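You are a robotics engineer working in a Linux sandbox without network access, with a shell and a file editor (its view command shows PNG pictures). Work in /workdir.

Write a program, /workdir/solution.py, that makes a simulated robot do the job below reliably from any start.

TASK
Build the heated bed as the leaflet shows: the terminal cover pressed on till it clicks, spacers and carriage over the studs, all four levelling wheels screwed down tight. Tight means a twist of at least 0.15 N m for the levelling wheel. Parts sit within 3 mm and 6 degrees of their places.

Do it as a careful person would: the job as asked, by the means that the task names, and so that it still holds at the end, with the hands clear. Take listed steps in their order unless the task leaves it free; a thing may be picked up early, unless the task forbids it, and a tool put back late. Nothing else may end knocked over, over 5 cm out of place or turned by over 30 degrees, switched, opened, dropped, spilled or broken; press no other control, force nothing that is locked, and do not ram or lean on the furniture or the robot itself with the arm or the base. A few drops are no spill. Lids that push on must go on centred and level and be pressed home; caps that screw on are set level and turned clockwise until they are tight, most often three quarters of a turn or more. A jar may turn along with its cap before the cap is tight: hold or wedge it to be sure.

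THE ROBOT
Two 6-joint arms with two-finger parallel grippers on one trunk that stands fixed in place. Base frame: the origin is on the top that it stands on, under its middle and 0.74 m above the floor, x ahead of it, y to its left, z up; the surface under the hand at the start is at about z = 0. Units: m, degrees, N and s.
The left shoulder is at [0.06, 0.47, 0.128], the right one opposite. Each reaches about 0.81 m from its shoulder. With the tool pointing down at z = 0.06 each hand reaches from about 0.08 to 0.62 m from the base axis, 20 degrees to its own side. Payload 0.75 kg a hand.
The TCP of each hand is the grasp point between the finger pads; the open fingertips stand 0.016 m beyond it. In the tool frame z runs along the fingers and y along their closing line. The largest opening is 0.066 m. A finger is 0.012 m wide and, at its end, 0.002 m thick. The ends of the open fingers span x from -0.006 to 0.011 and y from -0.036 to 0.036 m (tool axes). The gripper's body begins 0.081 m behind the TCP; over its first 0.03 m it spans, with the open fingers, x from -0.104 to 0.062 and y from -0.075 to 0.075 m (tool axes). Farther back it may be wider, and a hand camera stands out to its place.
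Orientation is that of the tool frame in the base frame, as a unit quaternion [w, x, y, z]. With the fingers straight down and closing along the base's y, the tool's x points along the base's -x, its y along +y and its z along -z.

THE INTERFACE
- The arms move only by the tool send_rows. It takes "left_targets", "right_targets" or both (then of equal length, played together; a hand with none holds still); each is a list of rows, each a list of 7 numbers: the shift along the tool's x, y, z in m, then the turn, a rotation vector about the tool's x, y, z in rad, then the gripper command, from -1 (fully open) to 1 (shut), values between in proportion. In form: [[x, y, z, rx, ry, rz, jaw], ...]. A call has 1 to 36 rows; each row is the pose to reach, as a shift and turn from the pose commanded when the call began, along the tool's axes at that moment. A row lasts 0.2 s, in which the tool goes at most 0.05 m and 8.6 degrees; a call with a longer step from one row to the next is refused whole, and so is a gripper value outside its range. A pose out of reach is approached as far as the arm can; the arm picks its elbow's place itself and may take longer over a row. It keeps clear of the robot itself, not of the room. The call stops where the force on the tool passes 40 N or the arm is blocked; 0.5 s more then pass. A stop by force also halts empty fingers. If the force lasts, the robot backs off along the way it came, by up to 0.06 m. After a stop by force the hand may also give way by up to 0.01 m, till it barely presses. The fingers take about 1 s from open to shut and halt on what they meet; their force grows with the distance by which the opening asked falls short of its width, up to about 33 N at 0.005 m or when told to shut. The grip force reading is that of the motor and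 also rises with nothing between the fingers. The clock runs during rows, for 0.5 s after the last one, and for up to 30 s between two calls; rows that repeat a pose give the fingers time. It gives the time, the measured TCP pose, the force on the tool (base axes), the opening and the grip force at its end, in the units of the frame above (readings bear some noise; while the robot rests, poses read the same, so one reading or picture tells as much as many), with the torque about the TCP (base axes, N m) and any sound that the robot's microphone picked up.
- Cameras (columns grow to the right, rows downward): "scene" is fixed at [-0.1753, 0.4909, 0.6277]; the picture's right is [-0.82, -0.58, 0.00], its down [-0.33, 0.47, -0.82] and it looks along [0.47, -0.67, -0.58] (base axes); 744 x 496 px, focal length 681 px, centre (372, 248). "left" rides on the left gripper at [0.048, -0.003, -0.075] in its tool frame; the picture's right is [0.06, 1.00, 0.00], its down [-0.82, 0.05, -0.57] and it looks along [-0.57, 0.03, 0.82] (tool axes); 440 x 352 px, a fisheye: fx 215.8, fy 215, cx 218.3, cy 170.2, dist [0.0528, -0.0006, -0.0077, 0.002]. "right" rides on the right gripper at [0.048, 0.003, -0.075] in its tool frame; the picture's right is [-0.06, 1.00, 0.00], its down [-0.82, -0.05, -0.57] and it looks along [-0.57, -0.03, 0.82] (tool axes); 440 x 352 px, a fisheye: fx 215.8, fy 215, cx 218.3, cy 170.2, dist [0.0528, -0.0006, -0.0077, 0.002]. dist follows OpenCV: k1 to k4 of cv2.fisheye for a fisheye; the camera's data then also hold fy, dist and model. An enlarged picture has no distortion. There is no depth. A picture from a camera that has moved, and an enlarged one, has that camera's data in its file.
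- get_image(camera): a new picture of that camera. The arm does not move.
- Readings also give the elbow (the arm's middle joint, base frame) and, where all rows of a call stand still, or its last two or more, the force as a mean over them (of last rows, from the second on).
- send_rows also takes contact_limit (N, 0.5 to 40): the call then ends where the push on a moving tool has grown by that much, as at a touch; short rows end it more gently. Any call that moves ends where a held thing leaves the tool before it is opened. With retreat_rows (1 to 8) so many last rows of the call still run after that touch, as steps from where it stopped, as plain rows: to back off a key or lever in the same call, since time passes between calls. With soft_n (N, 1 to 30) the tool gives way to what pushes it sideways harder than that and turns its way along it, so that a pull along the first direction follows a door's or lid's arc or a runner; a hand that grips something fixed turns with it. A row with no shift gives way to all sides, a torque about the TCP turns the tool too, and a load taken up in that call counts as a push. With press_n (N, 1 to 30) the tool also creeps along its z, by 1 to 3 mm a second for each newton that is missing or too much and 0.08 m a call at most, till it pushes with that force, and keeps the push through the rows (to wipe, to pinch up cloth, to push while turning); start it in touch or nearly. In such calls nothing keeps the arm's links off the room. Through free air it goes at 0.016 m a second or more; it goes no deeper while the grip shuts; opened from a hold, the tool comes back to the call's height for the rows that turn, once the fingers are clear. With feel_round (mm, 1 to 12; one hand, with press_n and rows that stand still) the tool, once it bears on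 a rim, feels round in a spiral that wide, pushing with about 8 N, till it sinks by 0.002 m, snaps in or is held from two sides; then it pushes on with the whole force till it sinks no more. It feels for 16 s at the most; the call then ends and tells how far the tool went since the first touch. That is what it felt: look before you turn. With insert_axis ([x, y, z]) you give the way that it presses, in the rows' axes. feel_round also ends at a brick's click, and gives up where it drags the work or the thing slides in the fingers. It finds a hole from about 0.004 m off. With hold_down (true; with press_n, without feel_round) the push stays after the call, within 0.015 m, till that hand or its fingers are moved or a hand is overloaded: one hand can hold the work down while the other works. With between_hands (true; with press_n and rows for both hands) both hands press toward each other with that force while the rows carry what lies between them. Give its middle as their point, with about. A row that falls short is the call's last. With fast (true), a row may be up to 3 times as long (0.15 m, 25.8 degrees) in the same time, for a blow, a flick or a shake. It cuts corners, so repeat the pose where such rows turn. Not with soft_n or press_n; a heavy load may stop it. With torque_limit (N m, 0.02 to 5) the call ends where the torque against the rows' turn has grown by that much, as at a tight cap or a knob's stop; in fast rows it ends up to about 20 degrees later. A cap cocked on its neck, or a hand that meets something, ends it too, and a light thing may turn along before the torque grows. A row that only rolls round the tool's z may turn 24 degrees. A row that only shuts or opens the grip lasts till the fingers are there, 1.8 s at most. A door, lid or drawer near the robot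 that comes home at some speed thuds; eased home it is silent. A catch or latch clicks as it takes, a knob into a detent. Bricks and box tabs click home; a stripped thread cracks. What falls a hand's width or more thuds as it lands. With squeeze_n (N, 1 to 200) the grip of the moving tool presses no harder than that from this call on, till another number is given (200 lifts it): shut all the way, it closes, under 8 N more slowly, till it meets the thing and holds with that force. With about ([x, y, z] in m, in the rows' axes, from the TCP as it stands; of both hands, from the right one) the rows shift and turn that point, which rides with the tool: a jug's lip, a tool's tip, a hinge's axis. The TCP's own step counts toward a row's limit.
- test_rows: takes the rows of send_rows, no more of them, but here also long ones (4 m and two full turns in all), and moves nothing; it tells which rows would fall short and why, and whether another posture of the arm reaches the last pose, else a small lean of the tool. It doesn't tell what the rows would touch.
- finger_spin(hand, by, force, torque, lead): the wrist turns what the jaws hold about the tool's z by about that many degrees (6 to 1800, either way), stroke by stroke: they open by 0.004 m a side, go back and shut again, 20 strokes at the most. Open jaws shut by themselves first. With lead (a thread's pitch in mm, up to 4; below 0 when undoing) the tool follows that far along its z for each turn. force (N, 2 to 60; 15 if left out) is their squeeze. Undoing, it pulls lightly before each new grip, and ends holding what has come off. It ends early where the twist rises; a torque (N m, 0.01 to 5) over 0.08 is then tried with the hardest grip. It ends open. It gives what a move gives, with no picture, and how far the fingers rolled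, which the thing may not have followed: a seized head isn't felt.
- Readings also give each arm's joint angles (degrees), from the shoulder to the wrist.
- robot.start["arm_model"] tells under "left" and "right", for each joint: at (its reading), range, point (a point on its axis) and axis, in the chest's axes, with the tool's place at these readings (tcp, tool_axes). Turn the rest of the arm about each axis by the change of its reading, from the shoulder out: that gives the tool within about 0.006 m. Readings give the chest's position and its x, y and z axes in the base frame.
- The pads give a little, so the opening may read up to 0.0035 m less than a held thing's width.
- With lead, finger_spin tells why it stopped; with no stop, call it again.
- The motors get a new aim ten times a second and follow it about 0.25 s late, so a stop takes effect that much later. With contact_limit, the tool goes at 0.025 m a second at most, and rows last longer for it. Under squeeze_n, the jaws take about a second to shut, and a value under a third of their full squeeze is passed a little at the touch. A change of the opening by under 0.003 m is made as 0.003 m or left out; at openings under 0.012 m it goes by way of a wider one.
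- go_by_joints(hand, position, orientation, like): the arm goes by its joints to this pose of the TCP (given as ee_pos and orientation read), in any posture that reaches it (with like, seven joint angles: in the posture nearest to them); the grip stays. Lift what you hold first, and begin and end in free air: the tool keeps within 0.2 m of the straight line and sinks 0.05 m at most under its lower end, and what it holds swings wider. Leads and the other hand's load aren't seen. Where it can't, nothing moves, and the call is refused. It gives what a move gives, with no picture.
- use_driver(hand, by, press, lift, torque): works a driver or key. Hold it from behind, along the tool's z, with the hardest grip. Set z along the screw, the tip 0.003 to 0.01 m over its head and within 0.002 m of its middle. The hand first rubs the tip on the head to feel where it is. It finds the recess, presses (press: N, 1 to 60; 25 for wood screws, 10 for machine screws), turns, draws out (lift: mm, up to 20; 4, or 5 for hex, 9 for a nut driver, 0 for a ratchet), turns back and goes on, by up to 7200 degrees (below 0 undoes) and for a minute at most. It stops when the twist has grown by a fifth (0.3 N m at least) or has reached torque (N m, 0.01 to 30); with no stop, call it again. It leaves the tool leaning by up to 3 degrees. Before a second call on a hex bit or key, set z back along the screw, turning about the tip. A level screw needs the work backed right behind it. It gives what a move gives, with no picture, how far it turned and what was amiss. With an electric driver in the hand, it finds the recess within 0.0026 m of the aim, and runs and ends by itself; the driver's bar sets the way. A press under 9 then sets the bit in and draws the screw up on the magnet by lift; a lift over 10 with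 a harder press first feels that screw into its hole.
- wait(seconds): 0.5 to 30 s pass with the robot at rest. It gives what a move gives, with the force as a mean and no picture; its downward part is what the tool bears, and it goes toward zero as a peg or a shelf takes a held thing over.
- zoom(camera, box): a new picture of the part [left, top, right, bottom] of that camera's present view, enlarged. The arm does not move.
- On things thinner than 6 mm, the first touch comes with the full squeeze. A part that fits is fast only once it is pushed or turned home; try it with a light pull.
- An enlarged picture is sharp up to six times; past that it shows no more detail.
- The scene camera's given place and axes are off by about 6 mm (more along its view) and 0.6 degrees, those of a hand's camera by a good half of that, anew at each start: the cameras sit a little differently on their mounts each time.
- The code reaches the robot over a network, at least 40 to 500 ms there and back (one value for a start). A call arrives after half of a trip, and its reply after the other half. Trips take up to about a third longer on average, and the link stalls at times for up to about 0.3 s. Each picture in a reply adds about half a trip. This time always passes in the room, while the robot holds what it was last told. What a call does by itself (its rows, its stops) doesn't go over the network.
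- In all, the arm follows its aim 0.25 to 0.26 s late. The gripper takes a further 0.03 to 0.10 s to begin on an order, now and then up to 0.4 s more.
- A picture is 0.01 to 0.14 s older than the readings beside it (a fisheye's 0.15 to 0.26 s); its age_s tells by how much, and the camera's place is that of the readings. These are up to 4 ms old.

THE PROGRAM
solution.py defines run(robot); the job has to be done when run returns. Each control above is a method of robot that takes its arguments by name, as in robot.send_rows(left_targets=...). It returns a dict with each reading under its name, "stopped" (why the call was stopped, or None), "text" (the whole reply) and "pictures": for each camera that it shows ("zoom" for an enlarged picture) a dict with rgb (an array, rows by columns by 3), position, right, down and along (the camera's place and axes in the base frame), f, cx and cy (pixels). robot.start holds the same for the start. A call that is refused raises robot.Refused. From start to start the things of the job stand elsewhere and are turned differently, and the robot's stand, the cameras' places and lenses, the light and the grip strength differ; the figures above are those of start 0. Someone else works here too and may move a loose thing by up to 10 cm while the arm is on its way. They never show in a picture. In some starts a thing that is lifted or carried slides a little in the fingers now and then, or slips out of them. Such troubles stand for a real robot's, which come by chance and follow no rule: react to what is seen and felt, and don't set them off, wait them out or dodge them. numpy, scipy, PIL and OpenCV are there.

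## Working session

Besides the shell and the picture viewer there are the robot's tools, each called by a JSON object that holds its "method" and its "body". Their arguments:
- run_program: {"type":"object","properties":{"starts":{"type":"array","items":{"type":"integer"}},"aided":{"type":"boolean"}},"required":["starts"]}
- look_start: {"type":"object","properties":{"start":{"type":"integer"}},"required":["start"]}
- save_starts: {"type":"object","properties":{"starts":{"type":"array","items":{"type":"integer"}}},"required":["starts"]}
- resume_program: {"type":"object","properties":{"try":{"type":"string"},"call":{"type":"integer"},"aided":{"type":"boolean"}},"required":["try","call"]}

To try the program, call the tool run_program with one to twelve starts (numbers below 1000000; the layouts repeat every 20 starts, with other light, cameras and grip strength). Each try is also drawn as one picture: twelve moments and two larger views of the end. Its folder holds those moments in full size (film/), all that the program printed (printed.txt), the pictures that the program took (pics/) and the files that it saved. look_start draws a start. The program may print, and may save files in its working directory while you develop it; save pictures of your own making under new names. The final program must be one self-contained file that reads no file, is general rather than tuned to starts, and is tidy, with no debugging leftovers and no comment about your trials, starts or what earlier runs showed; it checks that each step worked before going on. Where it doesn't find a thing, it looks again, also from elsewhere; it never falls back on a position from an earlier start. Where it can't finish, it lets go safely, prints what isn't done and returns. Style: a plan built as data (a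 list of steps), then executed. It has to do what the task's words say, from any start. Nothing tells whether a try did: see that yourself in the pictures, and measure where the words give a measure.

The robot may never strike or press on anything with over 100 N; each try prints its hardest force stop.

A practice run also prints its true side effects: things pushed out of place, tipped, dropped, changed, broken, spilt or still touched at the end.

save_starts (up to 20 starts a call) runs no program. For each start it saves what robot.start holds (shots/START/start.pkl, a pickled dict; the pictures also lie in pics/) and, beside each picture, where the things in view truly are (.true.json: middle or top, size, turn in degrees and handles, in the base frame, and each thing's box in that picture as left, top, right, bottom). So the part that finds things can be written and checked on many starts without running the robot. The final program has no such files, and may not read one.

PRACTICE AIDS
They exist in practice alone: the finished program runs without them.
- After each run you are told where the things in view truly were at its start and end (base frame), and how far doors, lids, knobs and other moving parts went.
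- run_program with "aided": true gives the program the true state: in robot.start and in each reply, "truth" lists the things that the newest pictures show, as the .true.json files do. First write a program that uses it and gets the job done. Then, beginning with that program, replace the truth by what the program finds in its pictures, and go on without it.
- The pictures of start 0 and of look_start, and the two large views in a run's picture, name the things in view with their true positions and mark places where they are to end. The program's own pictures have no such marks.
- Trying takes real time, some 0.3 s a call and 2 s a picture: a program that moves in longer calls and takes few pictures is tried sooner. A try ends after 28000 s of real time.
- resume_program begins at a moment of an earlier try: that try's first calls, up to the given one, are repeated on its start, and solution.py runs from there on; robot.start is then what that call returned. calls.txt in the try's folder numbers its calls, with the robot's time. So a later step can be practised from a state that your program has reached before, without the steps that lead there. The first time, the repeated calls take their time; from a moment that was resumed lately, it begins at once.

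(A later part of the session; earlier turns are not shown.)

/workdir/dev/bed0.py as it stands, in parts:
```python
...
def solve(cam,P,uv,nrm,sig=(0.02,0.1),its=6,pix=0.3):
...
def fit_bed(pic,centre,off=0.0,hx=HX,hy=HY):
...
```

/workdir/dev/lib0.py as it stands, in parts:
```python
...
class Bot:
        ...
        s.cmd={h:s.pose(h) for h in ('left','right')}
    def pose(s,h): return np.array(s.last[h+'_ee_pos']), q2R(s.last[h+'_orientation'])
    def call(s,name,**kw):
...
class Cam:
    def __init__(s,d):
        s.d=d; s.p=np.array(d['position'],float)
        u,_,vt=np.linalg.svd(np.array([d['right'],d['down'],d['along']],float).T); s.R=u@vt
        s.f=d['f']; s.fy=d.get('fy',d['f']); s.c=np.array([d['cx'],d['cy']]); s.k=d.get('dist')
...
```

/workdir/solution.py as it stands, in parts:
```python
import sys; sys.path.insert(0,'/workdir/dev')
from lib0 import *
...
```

View /tmp/a.png

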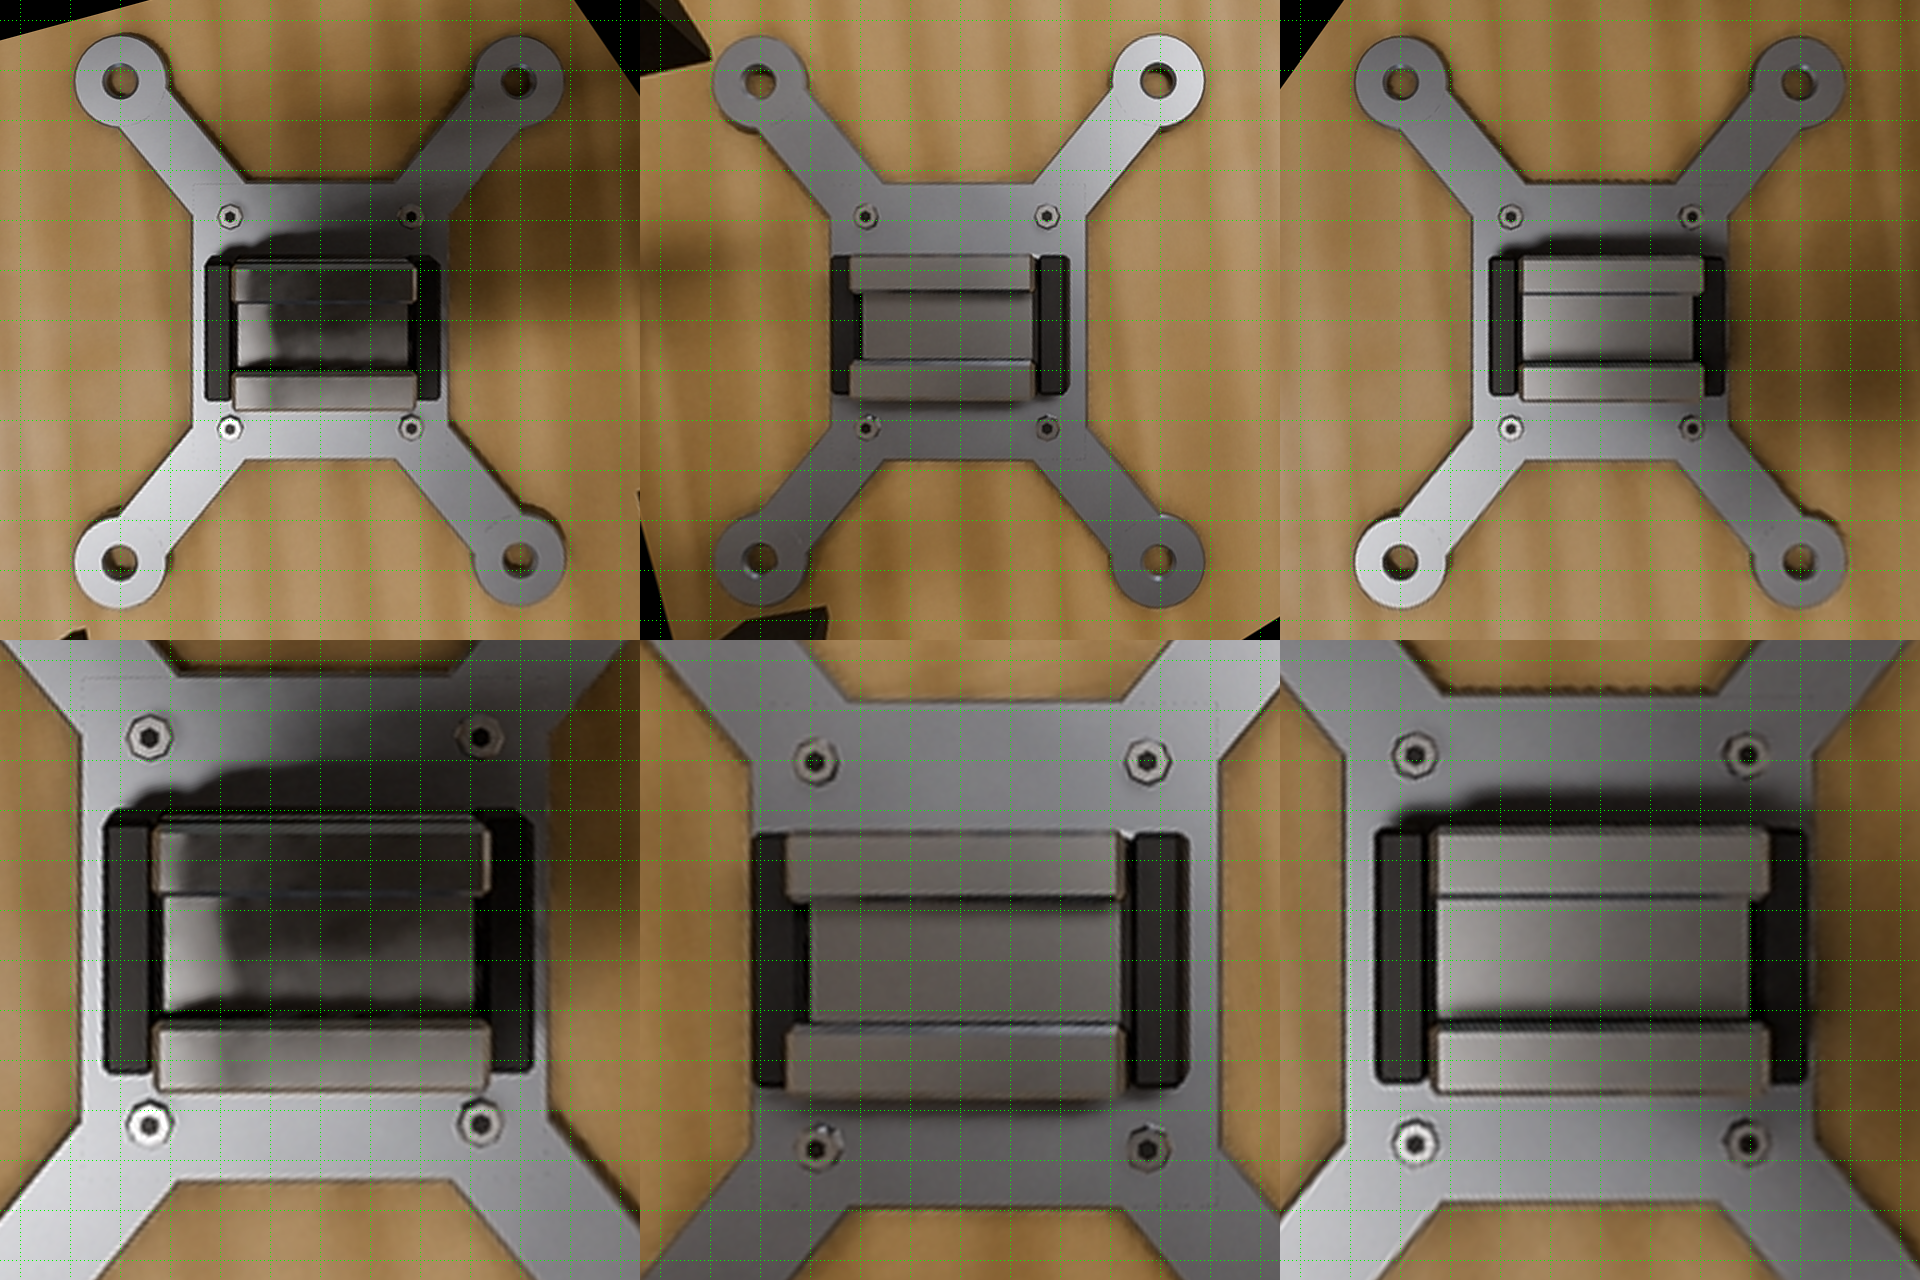

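```bash
cd /workdir; cat > /tmp/t6.py <<'E'
import json,cv2,numpy as np,pickle
np.set_printoptions(precision=2,suppress=True,linewidth=200)
import matplotlib
E
python /tmp/t6.py 2>&1 | tail -1
cat > /tmp/t6.py <<'E'
import json,cv2,numpy as np,pickle
np.set_printoptions(precision=2,suppress=True,linewidth=200)
S={}
for s in range(20):
    for cam in ('left','right'):
        im=cv2.imread(f'shots/{s}/pics/000_{cam}.png')[...,::-1].astype(float)
        T=json.load(open(f'shots/{s}/pics/000_{cam}.true.json'))['things']
        L=np.log(im+8); a=L[...,0]-L[...,1]; b=L[...,1]-L[...,2]
        for t in T:
            if 'box' not in t: continue
            l,tp,r,bt=t['box']; 
            if l<2 or tp<2 or r>437 or bt>349: continue
            A=a[tp:bt+1,l:r+1].ravel(); B=b[tp:bt+1,l:r+1].ravel(); V=im[tp:bt+1,l:r+1].max(2).ravel()
            n=t['name']
            if n in('silicone spacer','levelling wheel'): m=A>np.percentile(A,65)
            elif n=='terminal cover': m=A<np.percentile(A,35)
            else: continue
            if np.median(V[m])>35: S.setdefault(n,[]).append([np.median(A[m]),np.median(B[m]),np.median(V[m])])
        w=(a>.12)&(b>.25)&(im[...,0]>60)
        S.setdefault('wood',[]).append([np.median(a[w]),np.median(b[w]),np.percentile(a[w],97)])
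for n,v in S.items():
    print(n,len(v)); print(np.percentile(v,[0,5,25,50,75,95,100],axis=0).T)
ims=[cv2.imread(f'runs/003_start19/pics/{n}_zoom.png') for n in ('104','109','094')]
st,D=pickle.load(open(f'runs/007_start1/data.pkl','rb'))
ims2=[d['pic']['rgb'][...,::-1] for d in D if d['tag']=='wheel'][1:]+[d['pic']['rgb'][...,::-1] for d in D if d['tag']=='finger'][2:3]
cv2.imwrite('/tmp/a.png',np.vstack([np.hstack(ims),np.hstack(ims2)]))
E
python /tmp/t6.py
```

```text
ModuleNotFoundError: No module named 'matplotlib'
silicone spacer 87
[[  0.46   0.56   0.65   0.72   0.76   0.84   0.9 ]
 [  0.39   0.52   0.73   0.96   1.23   1.46   1.65]
 [ 74.   106.55 124.5  137.   155.   173.85 190.  ]]
terminal cover 18
[[ -0.68  -0.64  -0.47  -0.39  -0.28  -0.15  -0.1 ]
 [  0.22   0.25   0.31   0.41   0.51   0.7    0.71]
 [116.   117.7  125.   132.   143.   166.1  178.  ]]
levelling wheel 122
[[  0.64   1.     1.28   1.45   1.61   1.7    1.75]
 [  0.14   0.28   0.64   0.92   1.09   1.29   1.41]
 [ 80.   111.05 129.   146.   162.75 187.95 201.  ]]
wood 40
[[0.15 0.19 0.21 0.23 0.25 0.28 0.3 ]
 [0.31 0.31 0.36 0.39 0.44 0.46 0.52]
 [0.64 0.7  1.08 1.23 1.36 1.46 1.48]]
```

View /tmp/a.png

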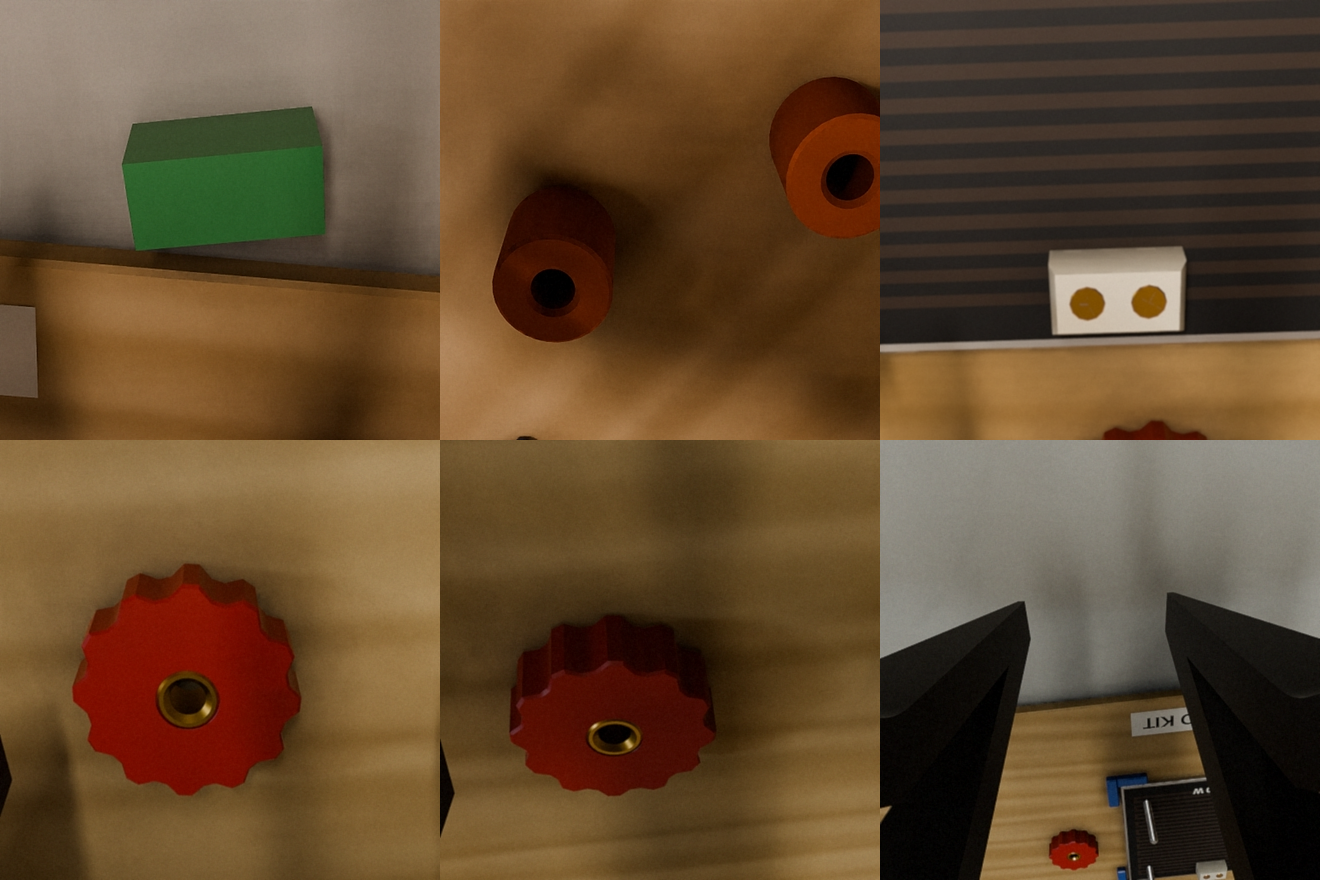

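```bash
mkdir -p /workdir/src && cd /workdir/src && cat > a_geom.py <<'E'
"""Build the heated bed: terminal cover, four spacers, carriage, four levelling wheels.

Everything is measured with the hand cameras, by fitting the outlines of known shapes to
the edges in a picture.  Lengths are in mm and angles in degrees; a pose is a 4x4 matrix.
"""
from dataclasses import dataclass
from itertools import product

import cv2
import numpy as np
from numpy.linalg import inv, norm
from scipy.ndimage import gaussian_filter1d
from scipy.optimize import least_squares
from scipy.spatial.transform import Rotation


class Setback(Exception):
    """An attempt failed in a way that another attempt may put right."""


# ------------------------------------------------------------------------------ geometry

def frame(x=0.0, y=0.0, z=0.0, rx=0.0, ry=0.0, rz=0.0):
    """The pose with this position and rotation vector."""
    pose = np.eye(4)
    pose[:3, :3] = cv2.Rodrigues(np.radians([rx, ry, rz]))[0]
    pose[:3, 3] = x, y, z
    return pose


def unframe(pose):
    return np.r_[pose[:3, 3], Rotation.from_matrix(pose[:3, :3]).as_rotvec(degrees=True)]


def from_axes(position, axes):
    """The pose at a position whose x, y and z are nearest to the three given axes."""
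    u, _, vt = np.linalg.svd(np.transpose(axes))
    pose = frame(*position)
    pose[:3, :3] = u @ vt
    return pose


def apply(pose, points):
    return np.asarray(points) @ pose[:3, :3].T + pose[:3, 3]


def raised(pose, height):
    return frame(z=height) @ pose


def nudged(pose, change):
    """The pose shifted and turned about its own origin, along the outer axes."""
    result = frame(0, 0, 0, *change[3:]) @ pose
    result[:3, 3] = pose[:3, 3] + change[:3]
    return result


def difference(pose, other):
    """The change that nudges other onto pose."""
    return np.r_[pose[:3, 3] - other[:3, 3], unframe(pose @ inv(other))[3:]]


def tilt(pose):
    return np.degrees(np.arccos(np.clip(pose[2, 2], -1, 1)))


def prism(outline, bottom, top):
    return np.array([(x, y, z) for z in (bottom, top) for x, y in outline], float)


def box(half_x, half_y, bottom, top):
    return prism(list(product((-half_x, half_x), (-half_y, half_y))), bottom, top)


def disc(radius, bottom, top, x=0.0, y=0.0):
    angles = np.radians(np.arange(0, 360, 10))
    return prism(np.c_[x + radius * np.cos(angles), y + radius * np.sin(angles)], bottom, top)


def turned(points, angle):
    return apply(frame(rz=angle), points)


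E
cat > b_shapes.py <<'E'
# -------------------------------------------------------------------------------- shapes
# A shape is a list of convex pieces.  The bed's origin is the middle of its dark mat, with
# x toward the terminal; a part's origin is the middle of what the fingers hold.

MAT_HEIGHT = 13.0
MAT = [box(56, 63, 0, 0)]
STUDS = [(40, 48), (40, -48), (-40, 48), (-40, -48)]
STUD_HEIGHT = 31.0

COVER_SHAPE = [box(9, 14, -6.5, 6.5)]
SPACER_SHAPE = [disc(8, -9, 9)]
LOBE_PAIR = prism([(sx * x, sy * y) for x, y in ((18, 0.8), (15.75, 4.2))
                   for sx, sy in product((-1, 1), repeat=2)], -5.5, 5.5)
WHEEL_SHAPE = [turned(LOBE_PAIR, angle) for angle in range(0, 180, 30)]
CARRIAGE_SHAPE = ([box(25.6, 27.8, -10, -7), box(22, 13.5, -7, 4), box(17, 13.5, -7, 7)]
                  + [turned(box(60, 6.2, -10, -7), angle) for angle in (50.2, -50.2)]
                  + [disc(9.25, -10, -7, x, y) for x, y in STUDS])


def fingers(gap):
    """The two fingers in the tool's frame."""
    finger = np.array([(8.9, -0.15, 16), (-0.9, -0.15, 16), (8.9, 1.6, 16), (-0.9, 1.6, 16),
                       (19.4, -0.15, -34), (-17, -0.15, -34), (19.4, 22.7, -34), (-17, 22.7, -34)])
    return [(finger + (0, gap / 2, 0)) * (1, side, 1) for side in (-1, 1)]


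E
cat > c_vision.py <<'E'
# -------------------------------------------------------------------------------- vision

def redness(rgb):
    return 100 * np.log((rgb[..., 0] + 10) / (rgb[..., 1] + 10))


def greenness(rgb):
    return -redness(rgb)


def darkness(rgb):
    return -rgb.min(axis=2)


def greyness(rgb):
    return 100 * np.log((rgb[..., 2] + 10) / (rgb[..., 0] + 10))


class View:
    """A picture with the pose of its camera, and a mask of what stands in the way."""

    def __init__(self, picture, camera):
        self.rgb = picture["rgb"].astype(np.float32)
        self.camera = camera
        self.focal = np.array([picture["f"], picture.get("fy", picture["f"])])
        self.centre = np.array([picture["cx"], picture["cy"]]) - 0.5
        self.lens = picture.get("dist")
        self.hidden = np.zeros(self.rgb.shape[:2], np.uint8)

    def spread(self, angle):
        """How far from the picture's centre, in focal lengths, a ray at this angle lands."""
        if self.lens is None:
            return np.tan(np.minimum(angle, 1.5))
        return angle * np.polyval([*self.lens[::-1], 1], np.minimum(angle, 1.5) ** 2)

    def project(self, points):
        local = (points - self.camera[:3, 3]) @ self.camera[:3, :3]
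        radius = np.hypot(local[..., :1], local[..., 1:2]) + 1e-9
        spread = self.spread(np.arctan2(radius, local[..., 2:]))
        return local[..., :2] / radius * spread * self.focal + self.centre

    def on_plane(self, pixel, height):
        """The point at this height that a pixel shows; None for one near the horizon."""
        offset = (pixel - self.centre) / self.focal
        angles = np.linspace(0, 1.5, 500)
        angle = np.interp(norm(offset), self.spread(angles), angles)
        ray = self.camera[:3, :3] @ np.r_[offset / (norm(offset) + 1e-9) * np.sin(angle),
                                          np.cos(angle)]
        if ray[2] > -0.3:
            return None
        return self.camera[:3, 3] + ray * (height - self.camera[2, 3]) / ray[2]

    def scale(self, point):
        """Pixels per mm at a point."""
        return self.focal[0] / norm(point - self.camera[:3, 3])

    def silhouette(self, shape, pose):
        mask = np.zeros_like(self.hidden)
        for piece in shape:
            hull = cv2.convexHull(np.int32(self.project(apply(pose, piece)) * 4))
            cv2.fillConvexPoly(mask, hull, 255, shift=2)
        return mask

    def hide(self, shape, pose, margin=1.0):
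        size = 2 * int(margin * self.scale(pose[:3, 3]) + 1) + 1
        self.hidden |= cv2.dilate(self.silhouette(shape, pose), np.ones((size, size), np.uint8))

    def shows(self, pixels):
        return sample(255 - self.hidden, pixels[None], cv2.BORDER_CONSTANT)[0] == 255

    def outline(self, shape, pose, spacing=4.0):
        """The visible points of a shape's outline: in its frame, as pixels, and their normals."""
        points, normals = [], []
        for piece in shape:
            pixels = self.project(apply(pose, piece))
            hull = cv2.convexHull(np.float32(pixels), returnPoints=False)[:, 0]
            hull = np.r_[hull, hull[0]]
            sides = np.diff(pixels[hull], axis=0)
            ends = np.r_[0, np.cumsum(norm(sides, axis=1))]
            marks = np.linspace(0, ends[-1], int(min(ends[-1] / spacing, 400)) + 3)[1:-1]
            side = np.searchsorted(ends, marks) - 1
            points.append(np.transpose([np.interp(marks, ends, c) for c in piece[hull].T]))
            normals.append(sides[side, ::-1] * (1, -1) / np.diff(ends)[side, None])
        points, normals = np.vstack(points), np.vstack(normals)
        pixels = self.project(apply(pose, points))
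        covered = sample(self.silhouette(shape, pose), (pixels + 2 * normals)[None])[0] > 127
        keep = self.shows(pixels - 2 * normals) & self.shows(pixels + 2 * normals) & ~covered
        return points[keep], pixels[keep], normals[keep]


def sample(image, pixels, border=cv2.BORDER_REPLICATE):
    return cv2.remap(image, np.float32(pixels), None, cv2.INTER_LINEAR, borderMode=border)


def find_edges(image, pixels, normals, width):
    """The offset and the strength of the likeliest edge along each normal.

    In one channel an edge is a fall from inside to outside; in colour it is any change.
    """
    step = max(0.5, width / 20)
    count = int(1.5 * width / step) + 4
    offsets = np.arange(-count, count + 1) * step
    across = pixels[:, None] + normals[:, None] * offsets[:, None]
    along = (normals[:, ::-1] * (1, -1))[:, None]
    profile = sum(sample(image, across + along * k) for k in (-1.5, 0, 1.5)) / 3
    slope = gaussian_filter1d(profile, 1.5, axis=1, order=1) / step
    slope = norm(slope, axis=2) if slope.ndim == 3 else -slope
    before, here, after = slope[:, :-2], slope[:, 1:-1], slope[:, 2:]
    merit = here * (here >= before) * (here > after) * np.exp(-(offsets[1:-1] / width) ** 2)
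    best = np.arange(len(pixels)), merit.argmax(axis=1)
    before, here, after = before[best], here[best], after[best]
    fine = np.clip((before - after) / np.minimum(before - 2 * here + after, -1e-6) / 2, -1, 1)
    return offsets[1:-1][best[1]] + step * fine, here * (merit[best] > 0)


def fit(view, shape, guess, slack, search, cue, sharpen=True):
    """Fit a shape's outline to a picture; give its pose and the share of it that lies on edges.

    slack is the guess's uncertainty (six values, as for nudged) and search the distance
    within which edges are sought at first.  The cue is high inside the shape.  To sharpen,
    the last rounds use the plain colours, whose edges are the most exact.
    """
    scale = view.scale(guess[:3, 3])
    cued = cue(view.rgb)
    widths = np.geomspace(max(search * scale, 3), 3, 7)
    rounds = [(cued, width) for width in widths] + [(view.rgb if sharpen else cued, 2.0)] * 2
    prior = np.diag(np.power(slack, -2.0))
    change = np.zeros(6)
    for image, width in rounds:
        points, pixels, normals = view.outline(shape, nudged(guess, change))
        if len(points) < 25:
            return guess, 0.0
        offsets, strength = find_edges(image, pixels, normals, width)
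        trust = np.clip(strength / max(np.percentile(strength, 60), 1.5), 0, 1)

        def misses(trial):
            moved = view.project(apply(nudged(guess, trial), points)) - pixels
            return (moved * normals).sum(axis=1) - offsets

        miss = misses(change)
        slopes = np.transpose([misses(change + 0.01 * axis) - miss for axis in np.eye(6)]) / 0.01
        for _ in range(5):
            weight = trust / (1 + (3 * miss / width) ** 2) ** 2 * 400 / len(points) / width ** 2
            normal_matrix = slopes.T @ (slopes * weight[:, None]) + prior
            step = -np.linalg.solve(normal_matrix, slopes.T @ (weight * miss) + prior @ change)
            change, miss = change + step, miss + slopes @ step
    pose = nudged(guess, change)
    offsets, strength = find_edges(cued, pixels, normals, 5.0)
    return pose, np.mean((abs(offsets) < 1.5 + 0.1 * scale) & (strength > 1.5))


E
cat > build.sh <<'E'
#!/bin/bash
cd /workdir/src; cat [a-z]_*.py > /workdir/dev/sol.py
E
chmod +x build.sh; ./build.sh
cat > /workdir/dev/dbg.py <<'E'
import numpy as np, cv2, pickle, sys
sys.path.insert(0,'/workdir/dev')
import sol
from sol import *
np.set_printoptions(precision=2,suppress=True,linewidth=200)
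def campose(p): return from_axes(np.array(p['position'])*1e3,[p['right'],p['down'],p['along']])
def toolpose(r,h):
    T=frame(*np.array(r[h+'_ee_pos'])*1e3); T[:3,:3]=Rotation.from_quat(r[h+'_orientation'],scalar_first=True).as_matrix(); return T
def draw(view,items,text='',gain=1.0):
    im=np.clip(view.rgb*gain,0,255).astype(np.uint8)[...,::-1].copy()
    e=cv2.Canny(view.hidden,50,100)>0; im[e]=(im[e]*.5+np.array([127,0,127])).astype(np.uint8)
    for shape,pose,col in items:
        try:
            for u in view.outline(shape,pose)[1]:
                x,y=int(round(u[0])),int(round(u[1]))
                if 0<=x<im.shape[1] and 0<=y<im.shape[0]: im[y,x]=col
        except Exception: pass
    cv2.putText(im,text,(3,14),0,.45,(0,0,0),3); cv2.putText(im,text,(3,14),0,.45,(255,255,255),1)
    return im
def sheet(ims,cols=4,path='/tmp/a.png',size=440):
    out=[]
    for im in ims:
        t=np.zeros((440,440,3),np.uint8); t[:im.shape[0],:im.shape[1]]=im[:440,:440]; out.append(t if size==440 else cv2.resize(t,(size,size),interpolation=cv2.INTER_AREA))
    while len(out)%cols: out.append(out[0]*0)
    cv2.imwrite(path,np.vstack([np.hstack(out[i:i+cols]) for i in range(0,len(out),cols)]))
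E
cat > /tmp/u1.py <<'E'
import sys; sys.path.insert(0,'/workdir/dev')
from dbg import *
import time
ims=[]
for s in (1,4,7):
    st,D=pickle.load(open(f'/workdir/runs/007_start{s}/data.pkl','rb'))
    for h in ('right','left'):
        M=inv(toolpose(st,h))@campose(st['pictures'][h])
        for d in [d for d in D if d['h']==h and d['tag']=='finger'][:3]:
            v=View(d['pic'],M); g=d['last'][h+'_finger_gap']*1e3
            t=time.time(); T,sc=fit(v,fingers(g),np.eye(4),(8,3,8,.2,.2,.3),8,darkness)
            print(s,h,round(g,1),unframe(inv(T)@M)[:3]-M[:3,3],unframe(T)[3:],round(sc,2),round(time.time()-t,2))
            ims.append(draw(v,[(fingers(g),T,(0,255,0))],gain=1.5))
    h='right'
    for d in [d for d in D if d['tag']=='wheel']:
        v=View(d['pic'],campose(d['pic'])); m=redness(v.rgb)>100; c=np.argwhere(m).mean(0)[::-1]
        P=v.on_plane(c,15.5); R=[fit(v,WHEEL_SHAPE,frame(*P,0,0,a),(5,5,8,3,3,10),3,redness) for a in (0,10,20)]
        T,sc=max(R,key=lambda r:r[1]); print('wheel',unframe(T),[round(r[1],2) for r in R])
        if s==1: ims.insert(0,draw(v,[(WHEEL_SHAPE,T,(0,255,0))]))
        if s==1 and len(ims)==7:
            a=np.arange(-22,22,.1); X,Y=np.meshgrid(a,a); im=sample(v.rgb,v.project(apply(T,np.dstack([X,Y,X*0+5.5])))).astype(np.uint8)[...,::-1].copy()
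            im[20::50,::4]=255; im[::4,20::50]=255; keep=im
sheet([keep]+ims[:7])
E
python /tmp/u1.py
```

```text
1 right 65.9 [ 0.14 -0.73  1.32] [-0.01  0.04 -0.06] 0.51 0.04
1 right 50.0 [ 0.38 -0.54  0.79] [ 0.02  0.08 -0.17] 0.51 0.04
1 right 33.0 [ 0.73 -0.83 -0.11] [-0.    0.11 -0.05] 0.49 0.04
1 left 65.9 [-2.58  0.87  6.52] [-0.01  0.02  0.07] 0.45 0.03
1 left 50.0 [-0.84  0.52  1.44] [-0.02  0.07  0.17] 0.49 0.04
1 left 33.0 [-0.89  0.55  1.6 ] [-0.03  0.08  0.15] 0.52 0.04
wheel [ 329.99 -281.07   14.93   -0.26    0.3     5.74] [np.float64(0.12), np.float64(0.14), np.float64(0.1)]
wheel [ 326.47 -278.42   12.9    -0.5     0.76   23.17] [np.float64(0.87), np.float64(0.87), np.float64(0.86)]
wheel [ 333.74 -282.58   14.5    -3.13    1.9    -8.37] [np.float64(0.8), np.float64(0.41), np.float64(0.79)]
4 right 66.0 [-5.51 -0.86  0.7 ] [-0.    0.01  0.05] 0.5 0.04
4 right 50.0 [-5.85 -0.58  1.84] [ 0.    0.03 -0.08] 0.53 0.04
4 right 33.0 [-6.8  -0.99  4.48] [-0.05  0.01  0.06] 0.48 0.04
4 left 66.0 [ 6.19 -0.95  4.08] [ 0.01 -0.02 -0.  ] 0.44 0.03
4 left 50.0 [ 5.23 -0.76  5.94] [ 0.04 -0.05 -0.05] 0.5 0.04
4 left 33.0 [ 8.45 -0.95 -2.71] [ 0.04 -0.09 -0.01] 0.51 0.04
wheel [ 377.57 -184.82   13.49    0.38   -0.73   18.54] [np.float64(0.04), np.float64(0.07), np.float64(0.08)]
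wheel [ 370.43 -185.81   14.64   -0.55   -0.02   18.72] [np.float64(0.79), np.float64(0.8), np.float64(0.8)]
wheel [ 374.17 -185.66   13.13    0.02    0.78  -10.4 ] [np.float64(0.82), np.float64(0.81), np.float64(0.82)]
7 right 66.0 [ 3.87 -1.69 -1.46] [ 0.02  0.07 -0.09] 0.5 0.04
7 right 50.0 [ 3.25 -1.84  0.55] [ 0.    0.14 -0.01] 0.53 0.04
7 right 32.8 [ 3.51 -1.72 -0.29] [ 0.01  0.19 -0.03] 0.48 0.04
7 left 66.0 [ 0.74 -1.53  4.51] [-0.   -0.04  0.02] 0.44 0.03
7 left 50.0 [ 2.51 -1.19 -1.09] [ 0.   -0.11 -0.11] 0.5 0.04
7 left 32.8 [ 1.99 -1.2  -0.29] [ 0.01 -0.2  -0.06] 0.54 0.04
wheel [ 330.03 -272.3     9.58   -0.57   -0.05   -0.03] [np.float64(0.9), np.float64(0.23), np.float64(0.3)]
wheel [ 330.3  -268.49    8.01   -1.     -0.47    0.83] [np.float64(0.88), np.float64(0.89), np.float64(0.89)]
wheel [ 335.61 -263.61   15.15   -3.64    0.8    -0.66] [np.float64(0.85), np.float64(0.56), np.float64(0.85)]
```

View /tmp/a.png

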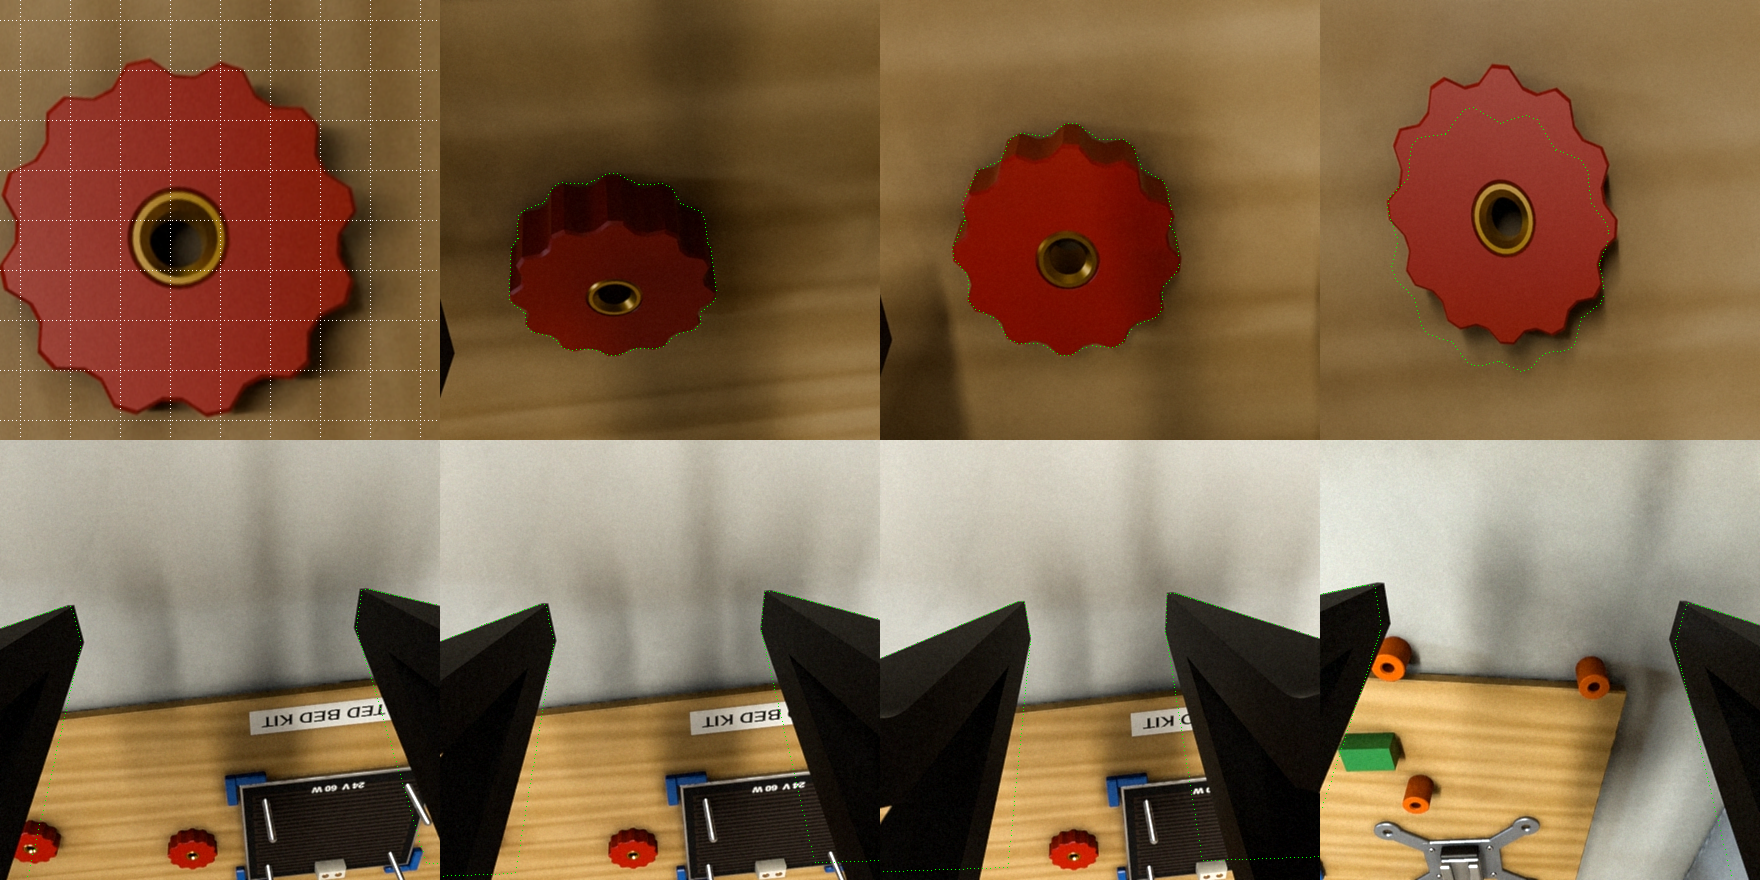

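```bash
cat > /tmp/u2.py <<'E'
import sys; sys.path.insert(0,'/workdir/dev')
from dbg import *
OFF={(1,'right'):(0.9,-0.9,-0.4),(1,'left'):(-0.8,0.4,1.5),(4,'right'):(-5.4,-0.9,-0.1),(4,'left'):(9,-1,-4.3),(7,'right'):(5.1,-1.3,-3.7),(7,'left'):(2.1,-0.85,-1.2)}
V=[]
for (s,h),o in OFF.items():
    st,D=pickle.load(open(f'/workdir/runs/007_start{s}/data.pkl','rb'))
    M=frame(*o)@inv(toolpose(st,h))@campose(st['pictures'][h])
    for d,g in zip([d for d in D if d['h']==h and d['tag']=='finger'],(66,49.5,33,16.5)): V.append((View(d['pic'],M),g))
# space carving: for each z, the largest region that is dark in all views
xs=np.arange(-25,25,.1); ys=np.arange(-6,26,.1); X,Y=np.meshgrid(xs,ys)
ims=[]
for z in (15,12,8,4,0,-5,-10,-20):
    cnt=0
    for v,g in V:
        br=(v.rgb.max(2)>75).astype(np.float32)
        for sd in (-1,1):
            cnt=cnt+sample(br,v.project(np.dstack([X,(Y+g/2)*sd,X*0+z])),cv2.BORDER_CONSTANT)
    im=np.clip(cnt*40,0,255).astype(np.uint8); im=cv2.cvtColor(im,cv2.COLOR_GRAY2BGR); im[10::50,::4]=(0,200,0); im[::4,::50]=(0,200,0); im[60,::2]=(0,0,255); im[::2,250]=(0,0,255)
    cv2.putText(im,str(z),(5,20),0,.6,(255,0,0),2); ims.append(im)
cv2.imwrite('/tmp/a.png',np.vstack([np.hstack(ims[:4]),np.hstack(ims[4:])]))
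E
python /tmp/u2.py
```

```text
(no output)
```

View /tmp/a.png

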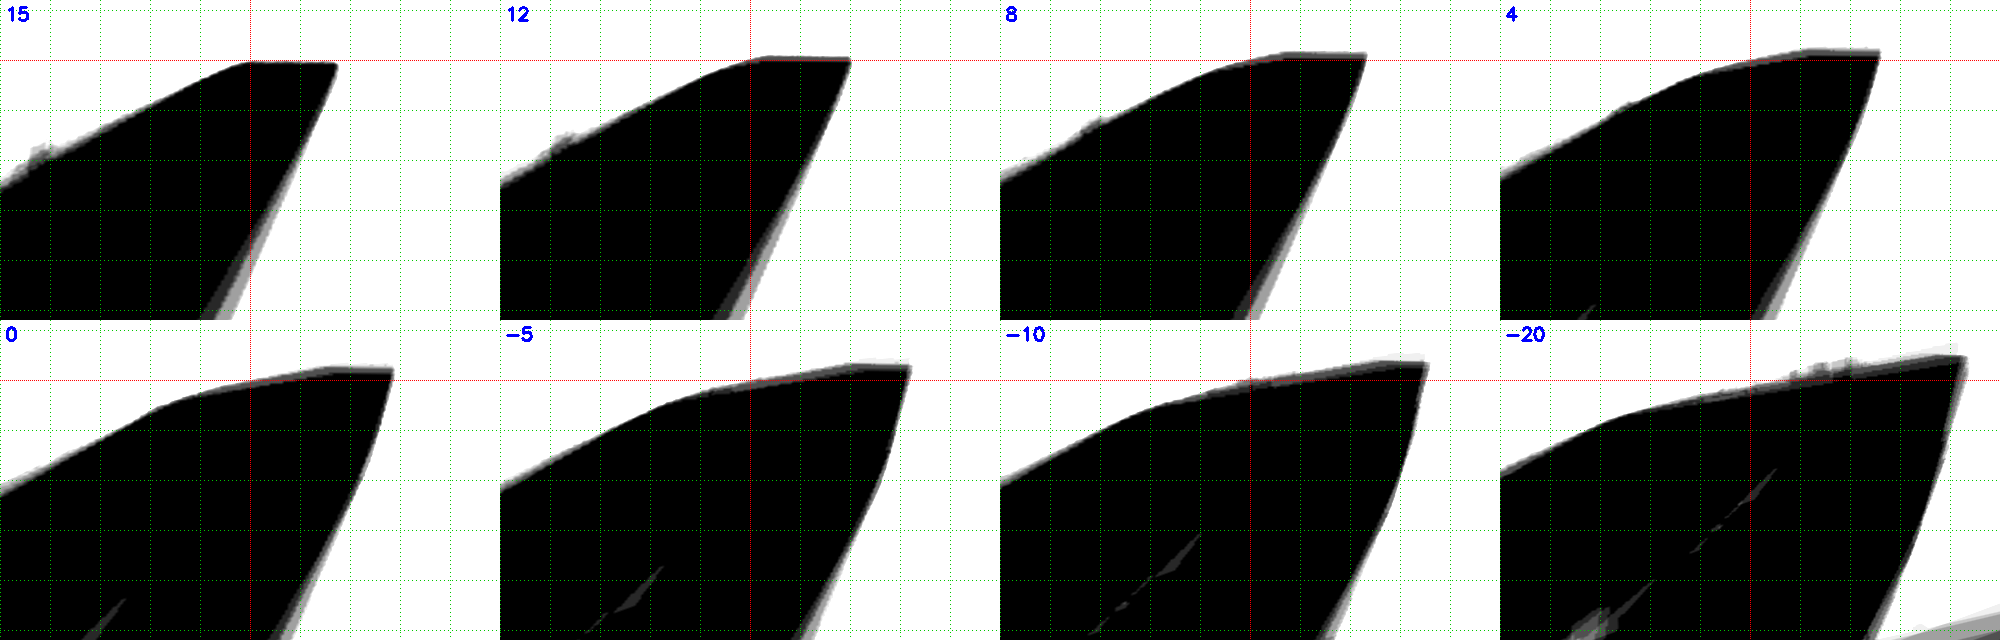

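```bash
cd /workdir/src && python - <<'E'
s=open('b_shapes.py').read()
i=s.index('def fingers')
s=s[:i]+'''FINGER_TIP = np.array([(x, y, 16) for x in (-0.9, 8.9) for y in (-0.15, 1.6)])
FINGER_ROOT = np.array([(x, y, -62) for x in (-28.8, 25.3) for y in (7.6, 34.5)])


def fingers(gap):
    """The two fingers in the tool's frame."""
    finger = np.r_[FINGER_TIP, FINGER_ROOT] + (0, gap / 2, 0)
    return [finger, finger * (1, -1, 1)]


'''
open('b_shapes.py','w').write(s)
E
./build.sh; cat > /tmp/u3.py <<'E'
import sys; sys.path.insert(0,'/workdir/dev')
from dbg import *
import time, bed0
rng=np.random.default_rng(0)
ims=[]
OFF={(1,'right'):(0.9,-0.9,-0.4),(1,'left'):(-0.8,0.4,1.5),(4,'right'):(-5.4,-0.9,-0.1),(4,'left'):(9,-1,-4.3),(7,'right'):(5.1,-1.3,-3.7),(7,'left'):(2.1,-0.85,-1.2)}
for s in (1,4,7):
    st,D=pickle.load(open(f'/workdir/runs/007_start{s}/data.pkl','rb'))
    for h in ('right','left'):
        M=inv(toolpose(st,h))@campose(st['pictures'][h]); o=[]
        for d in [d for d in D if d['h']==h and d['tag']=='finger'][:4]:
            v=View(d['pic'],M); g=d['last'][h+'_finger_gap']*1e3
            T,sc=fit(v,fingers(g),np.eye(4),(8,3,8,.2,.2,.3),8,darkness)
            o+=[(unframe(inv(T)@M)[:3]-M[:3,3]-OFF[s,h]).round(1),round(float(sc),2)]
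        print(s,h,*o)
for s in (1,4,7):
    st,D=pickle.load(open(f'/workdir/runs/006_start{s}/data.pkl','rb'))
    E=[]
    for d in D[::2]:
        c=bed0.fit_bed(d['pic'],(.35,-.06),off=-.5)
        cam=from_axes(c.p*1e3,c.R.T); v=View(d['pic'],cam); B=frame(350,-60,13)
        for k in range(4):
            G=nudged(B,rng.normal(size=6)*[2.5,2.5,3,1.5,1.5,2])
            T,sc=fit(v,MAT,G,(5,5,5,3,3,4),7,darkness,False)
            e=difference(T,B); E.append(np.r_[e,sc])
            if norm(e)>1 and len(ims)<8: ims.append(draw(v,[(MAT,G,(0,0,255)),(MAT,T,(0,255,0))],f'{sc:.2f} {e}'))
    E=np.array(E); ok=norm(E[:,:6],axis=1)<1
    print(s,ok.mean(),E[ok].mean(0),E[ok].std(0),E[ok,6].min(),np.sort(E[~ok,6])[-5:])
sheet(ims)
E
python /tmp/u3.py
```

```text
1 right [-0.   0.2 -0.2] 0.97 [ 0.   0.3 -0.2] 0.98 [-0.1  0.3  0.1] 0.99 [-0.5  0.3  0.8] 0.94
1 left [-0.1 -0.1 -0.2] 1.0 [ 0.  -0.2 -0.2] 1.0 [-0.1 -0.2  0. ] 0.95 [-0.3 -0.1  0.6] 0.99
4 right [ 0.1  0.2 -0.2] 1.0 [ 0.1  0.2 -0.1] 0.99 [0.  0.2 0.1] 0.97 [-0.1  0.1  0.4] 0.94
4 left [ 0.4 -0.1 -0.2] 1.0 [ 0.3 -0.1 -0.1] 1.0 [ 0.2 -0.1 -0.3] 1.0 [-0.1  0.1 -0.1] 0.97
7 right [-0.1  0.  -0.5] 1.0 [-0.1  0.1 -0.4] 0.98 [-0.5  0.1  0.7] 0.98 [-1.2 -0.   2.1] 0.98
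7 left [ 0.4 -0.5  0.1] 1.0 [ 0.2 -0.4  0.2] 1.0 [-0.2 -0.5  1. ] 0.95 [-0.4 -0.5  0.9] 0.99
1 0.91 [ 0.0039 -0.0213 -0.1014 -0.0062  0.0215 -0.0038  0.9054] [0.0157 0.0326 0.0574 0.0613 0.0509 0.0069 0.0556] 0.8319327731092437 [0.707  0.7116 1.     1.     1.    ]
4 0.95 [-0.0062 -0.0199 -0.0988 -0.0041  0.0286 -0.0039  0.9206] [0.0427 0.0368 0.0678 0.0644 0.1053 0.007  0.0624] 0.6666666666666666 [0.6667 0.6696 0.677  0.6814 1.    ]
7 0.98 [ 0.0097 -0.0222 -0.1004  0.0132  0.0636 -0.0034  0.9095] [0.029  0.0322 0.0641 0.0598 0.0969 0.0091 0.0694] 0.6604651162790698 [0.5538 0.6667]
```

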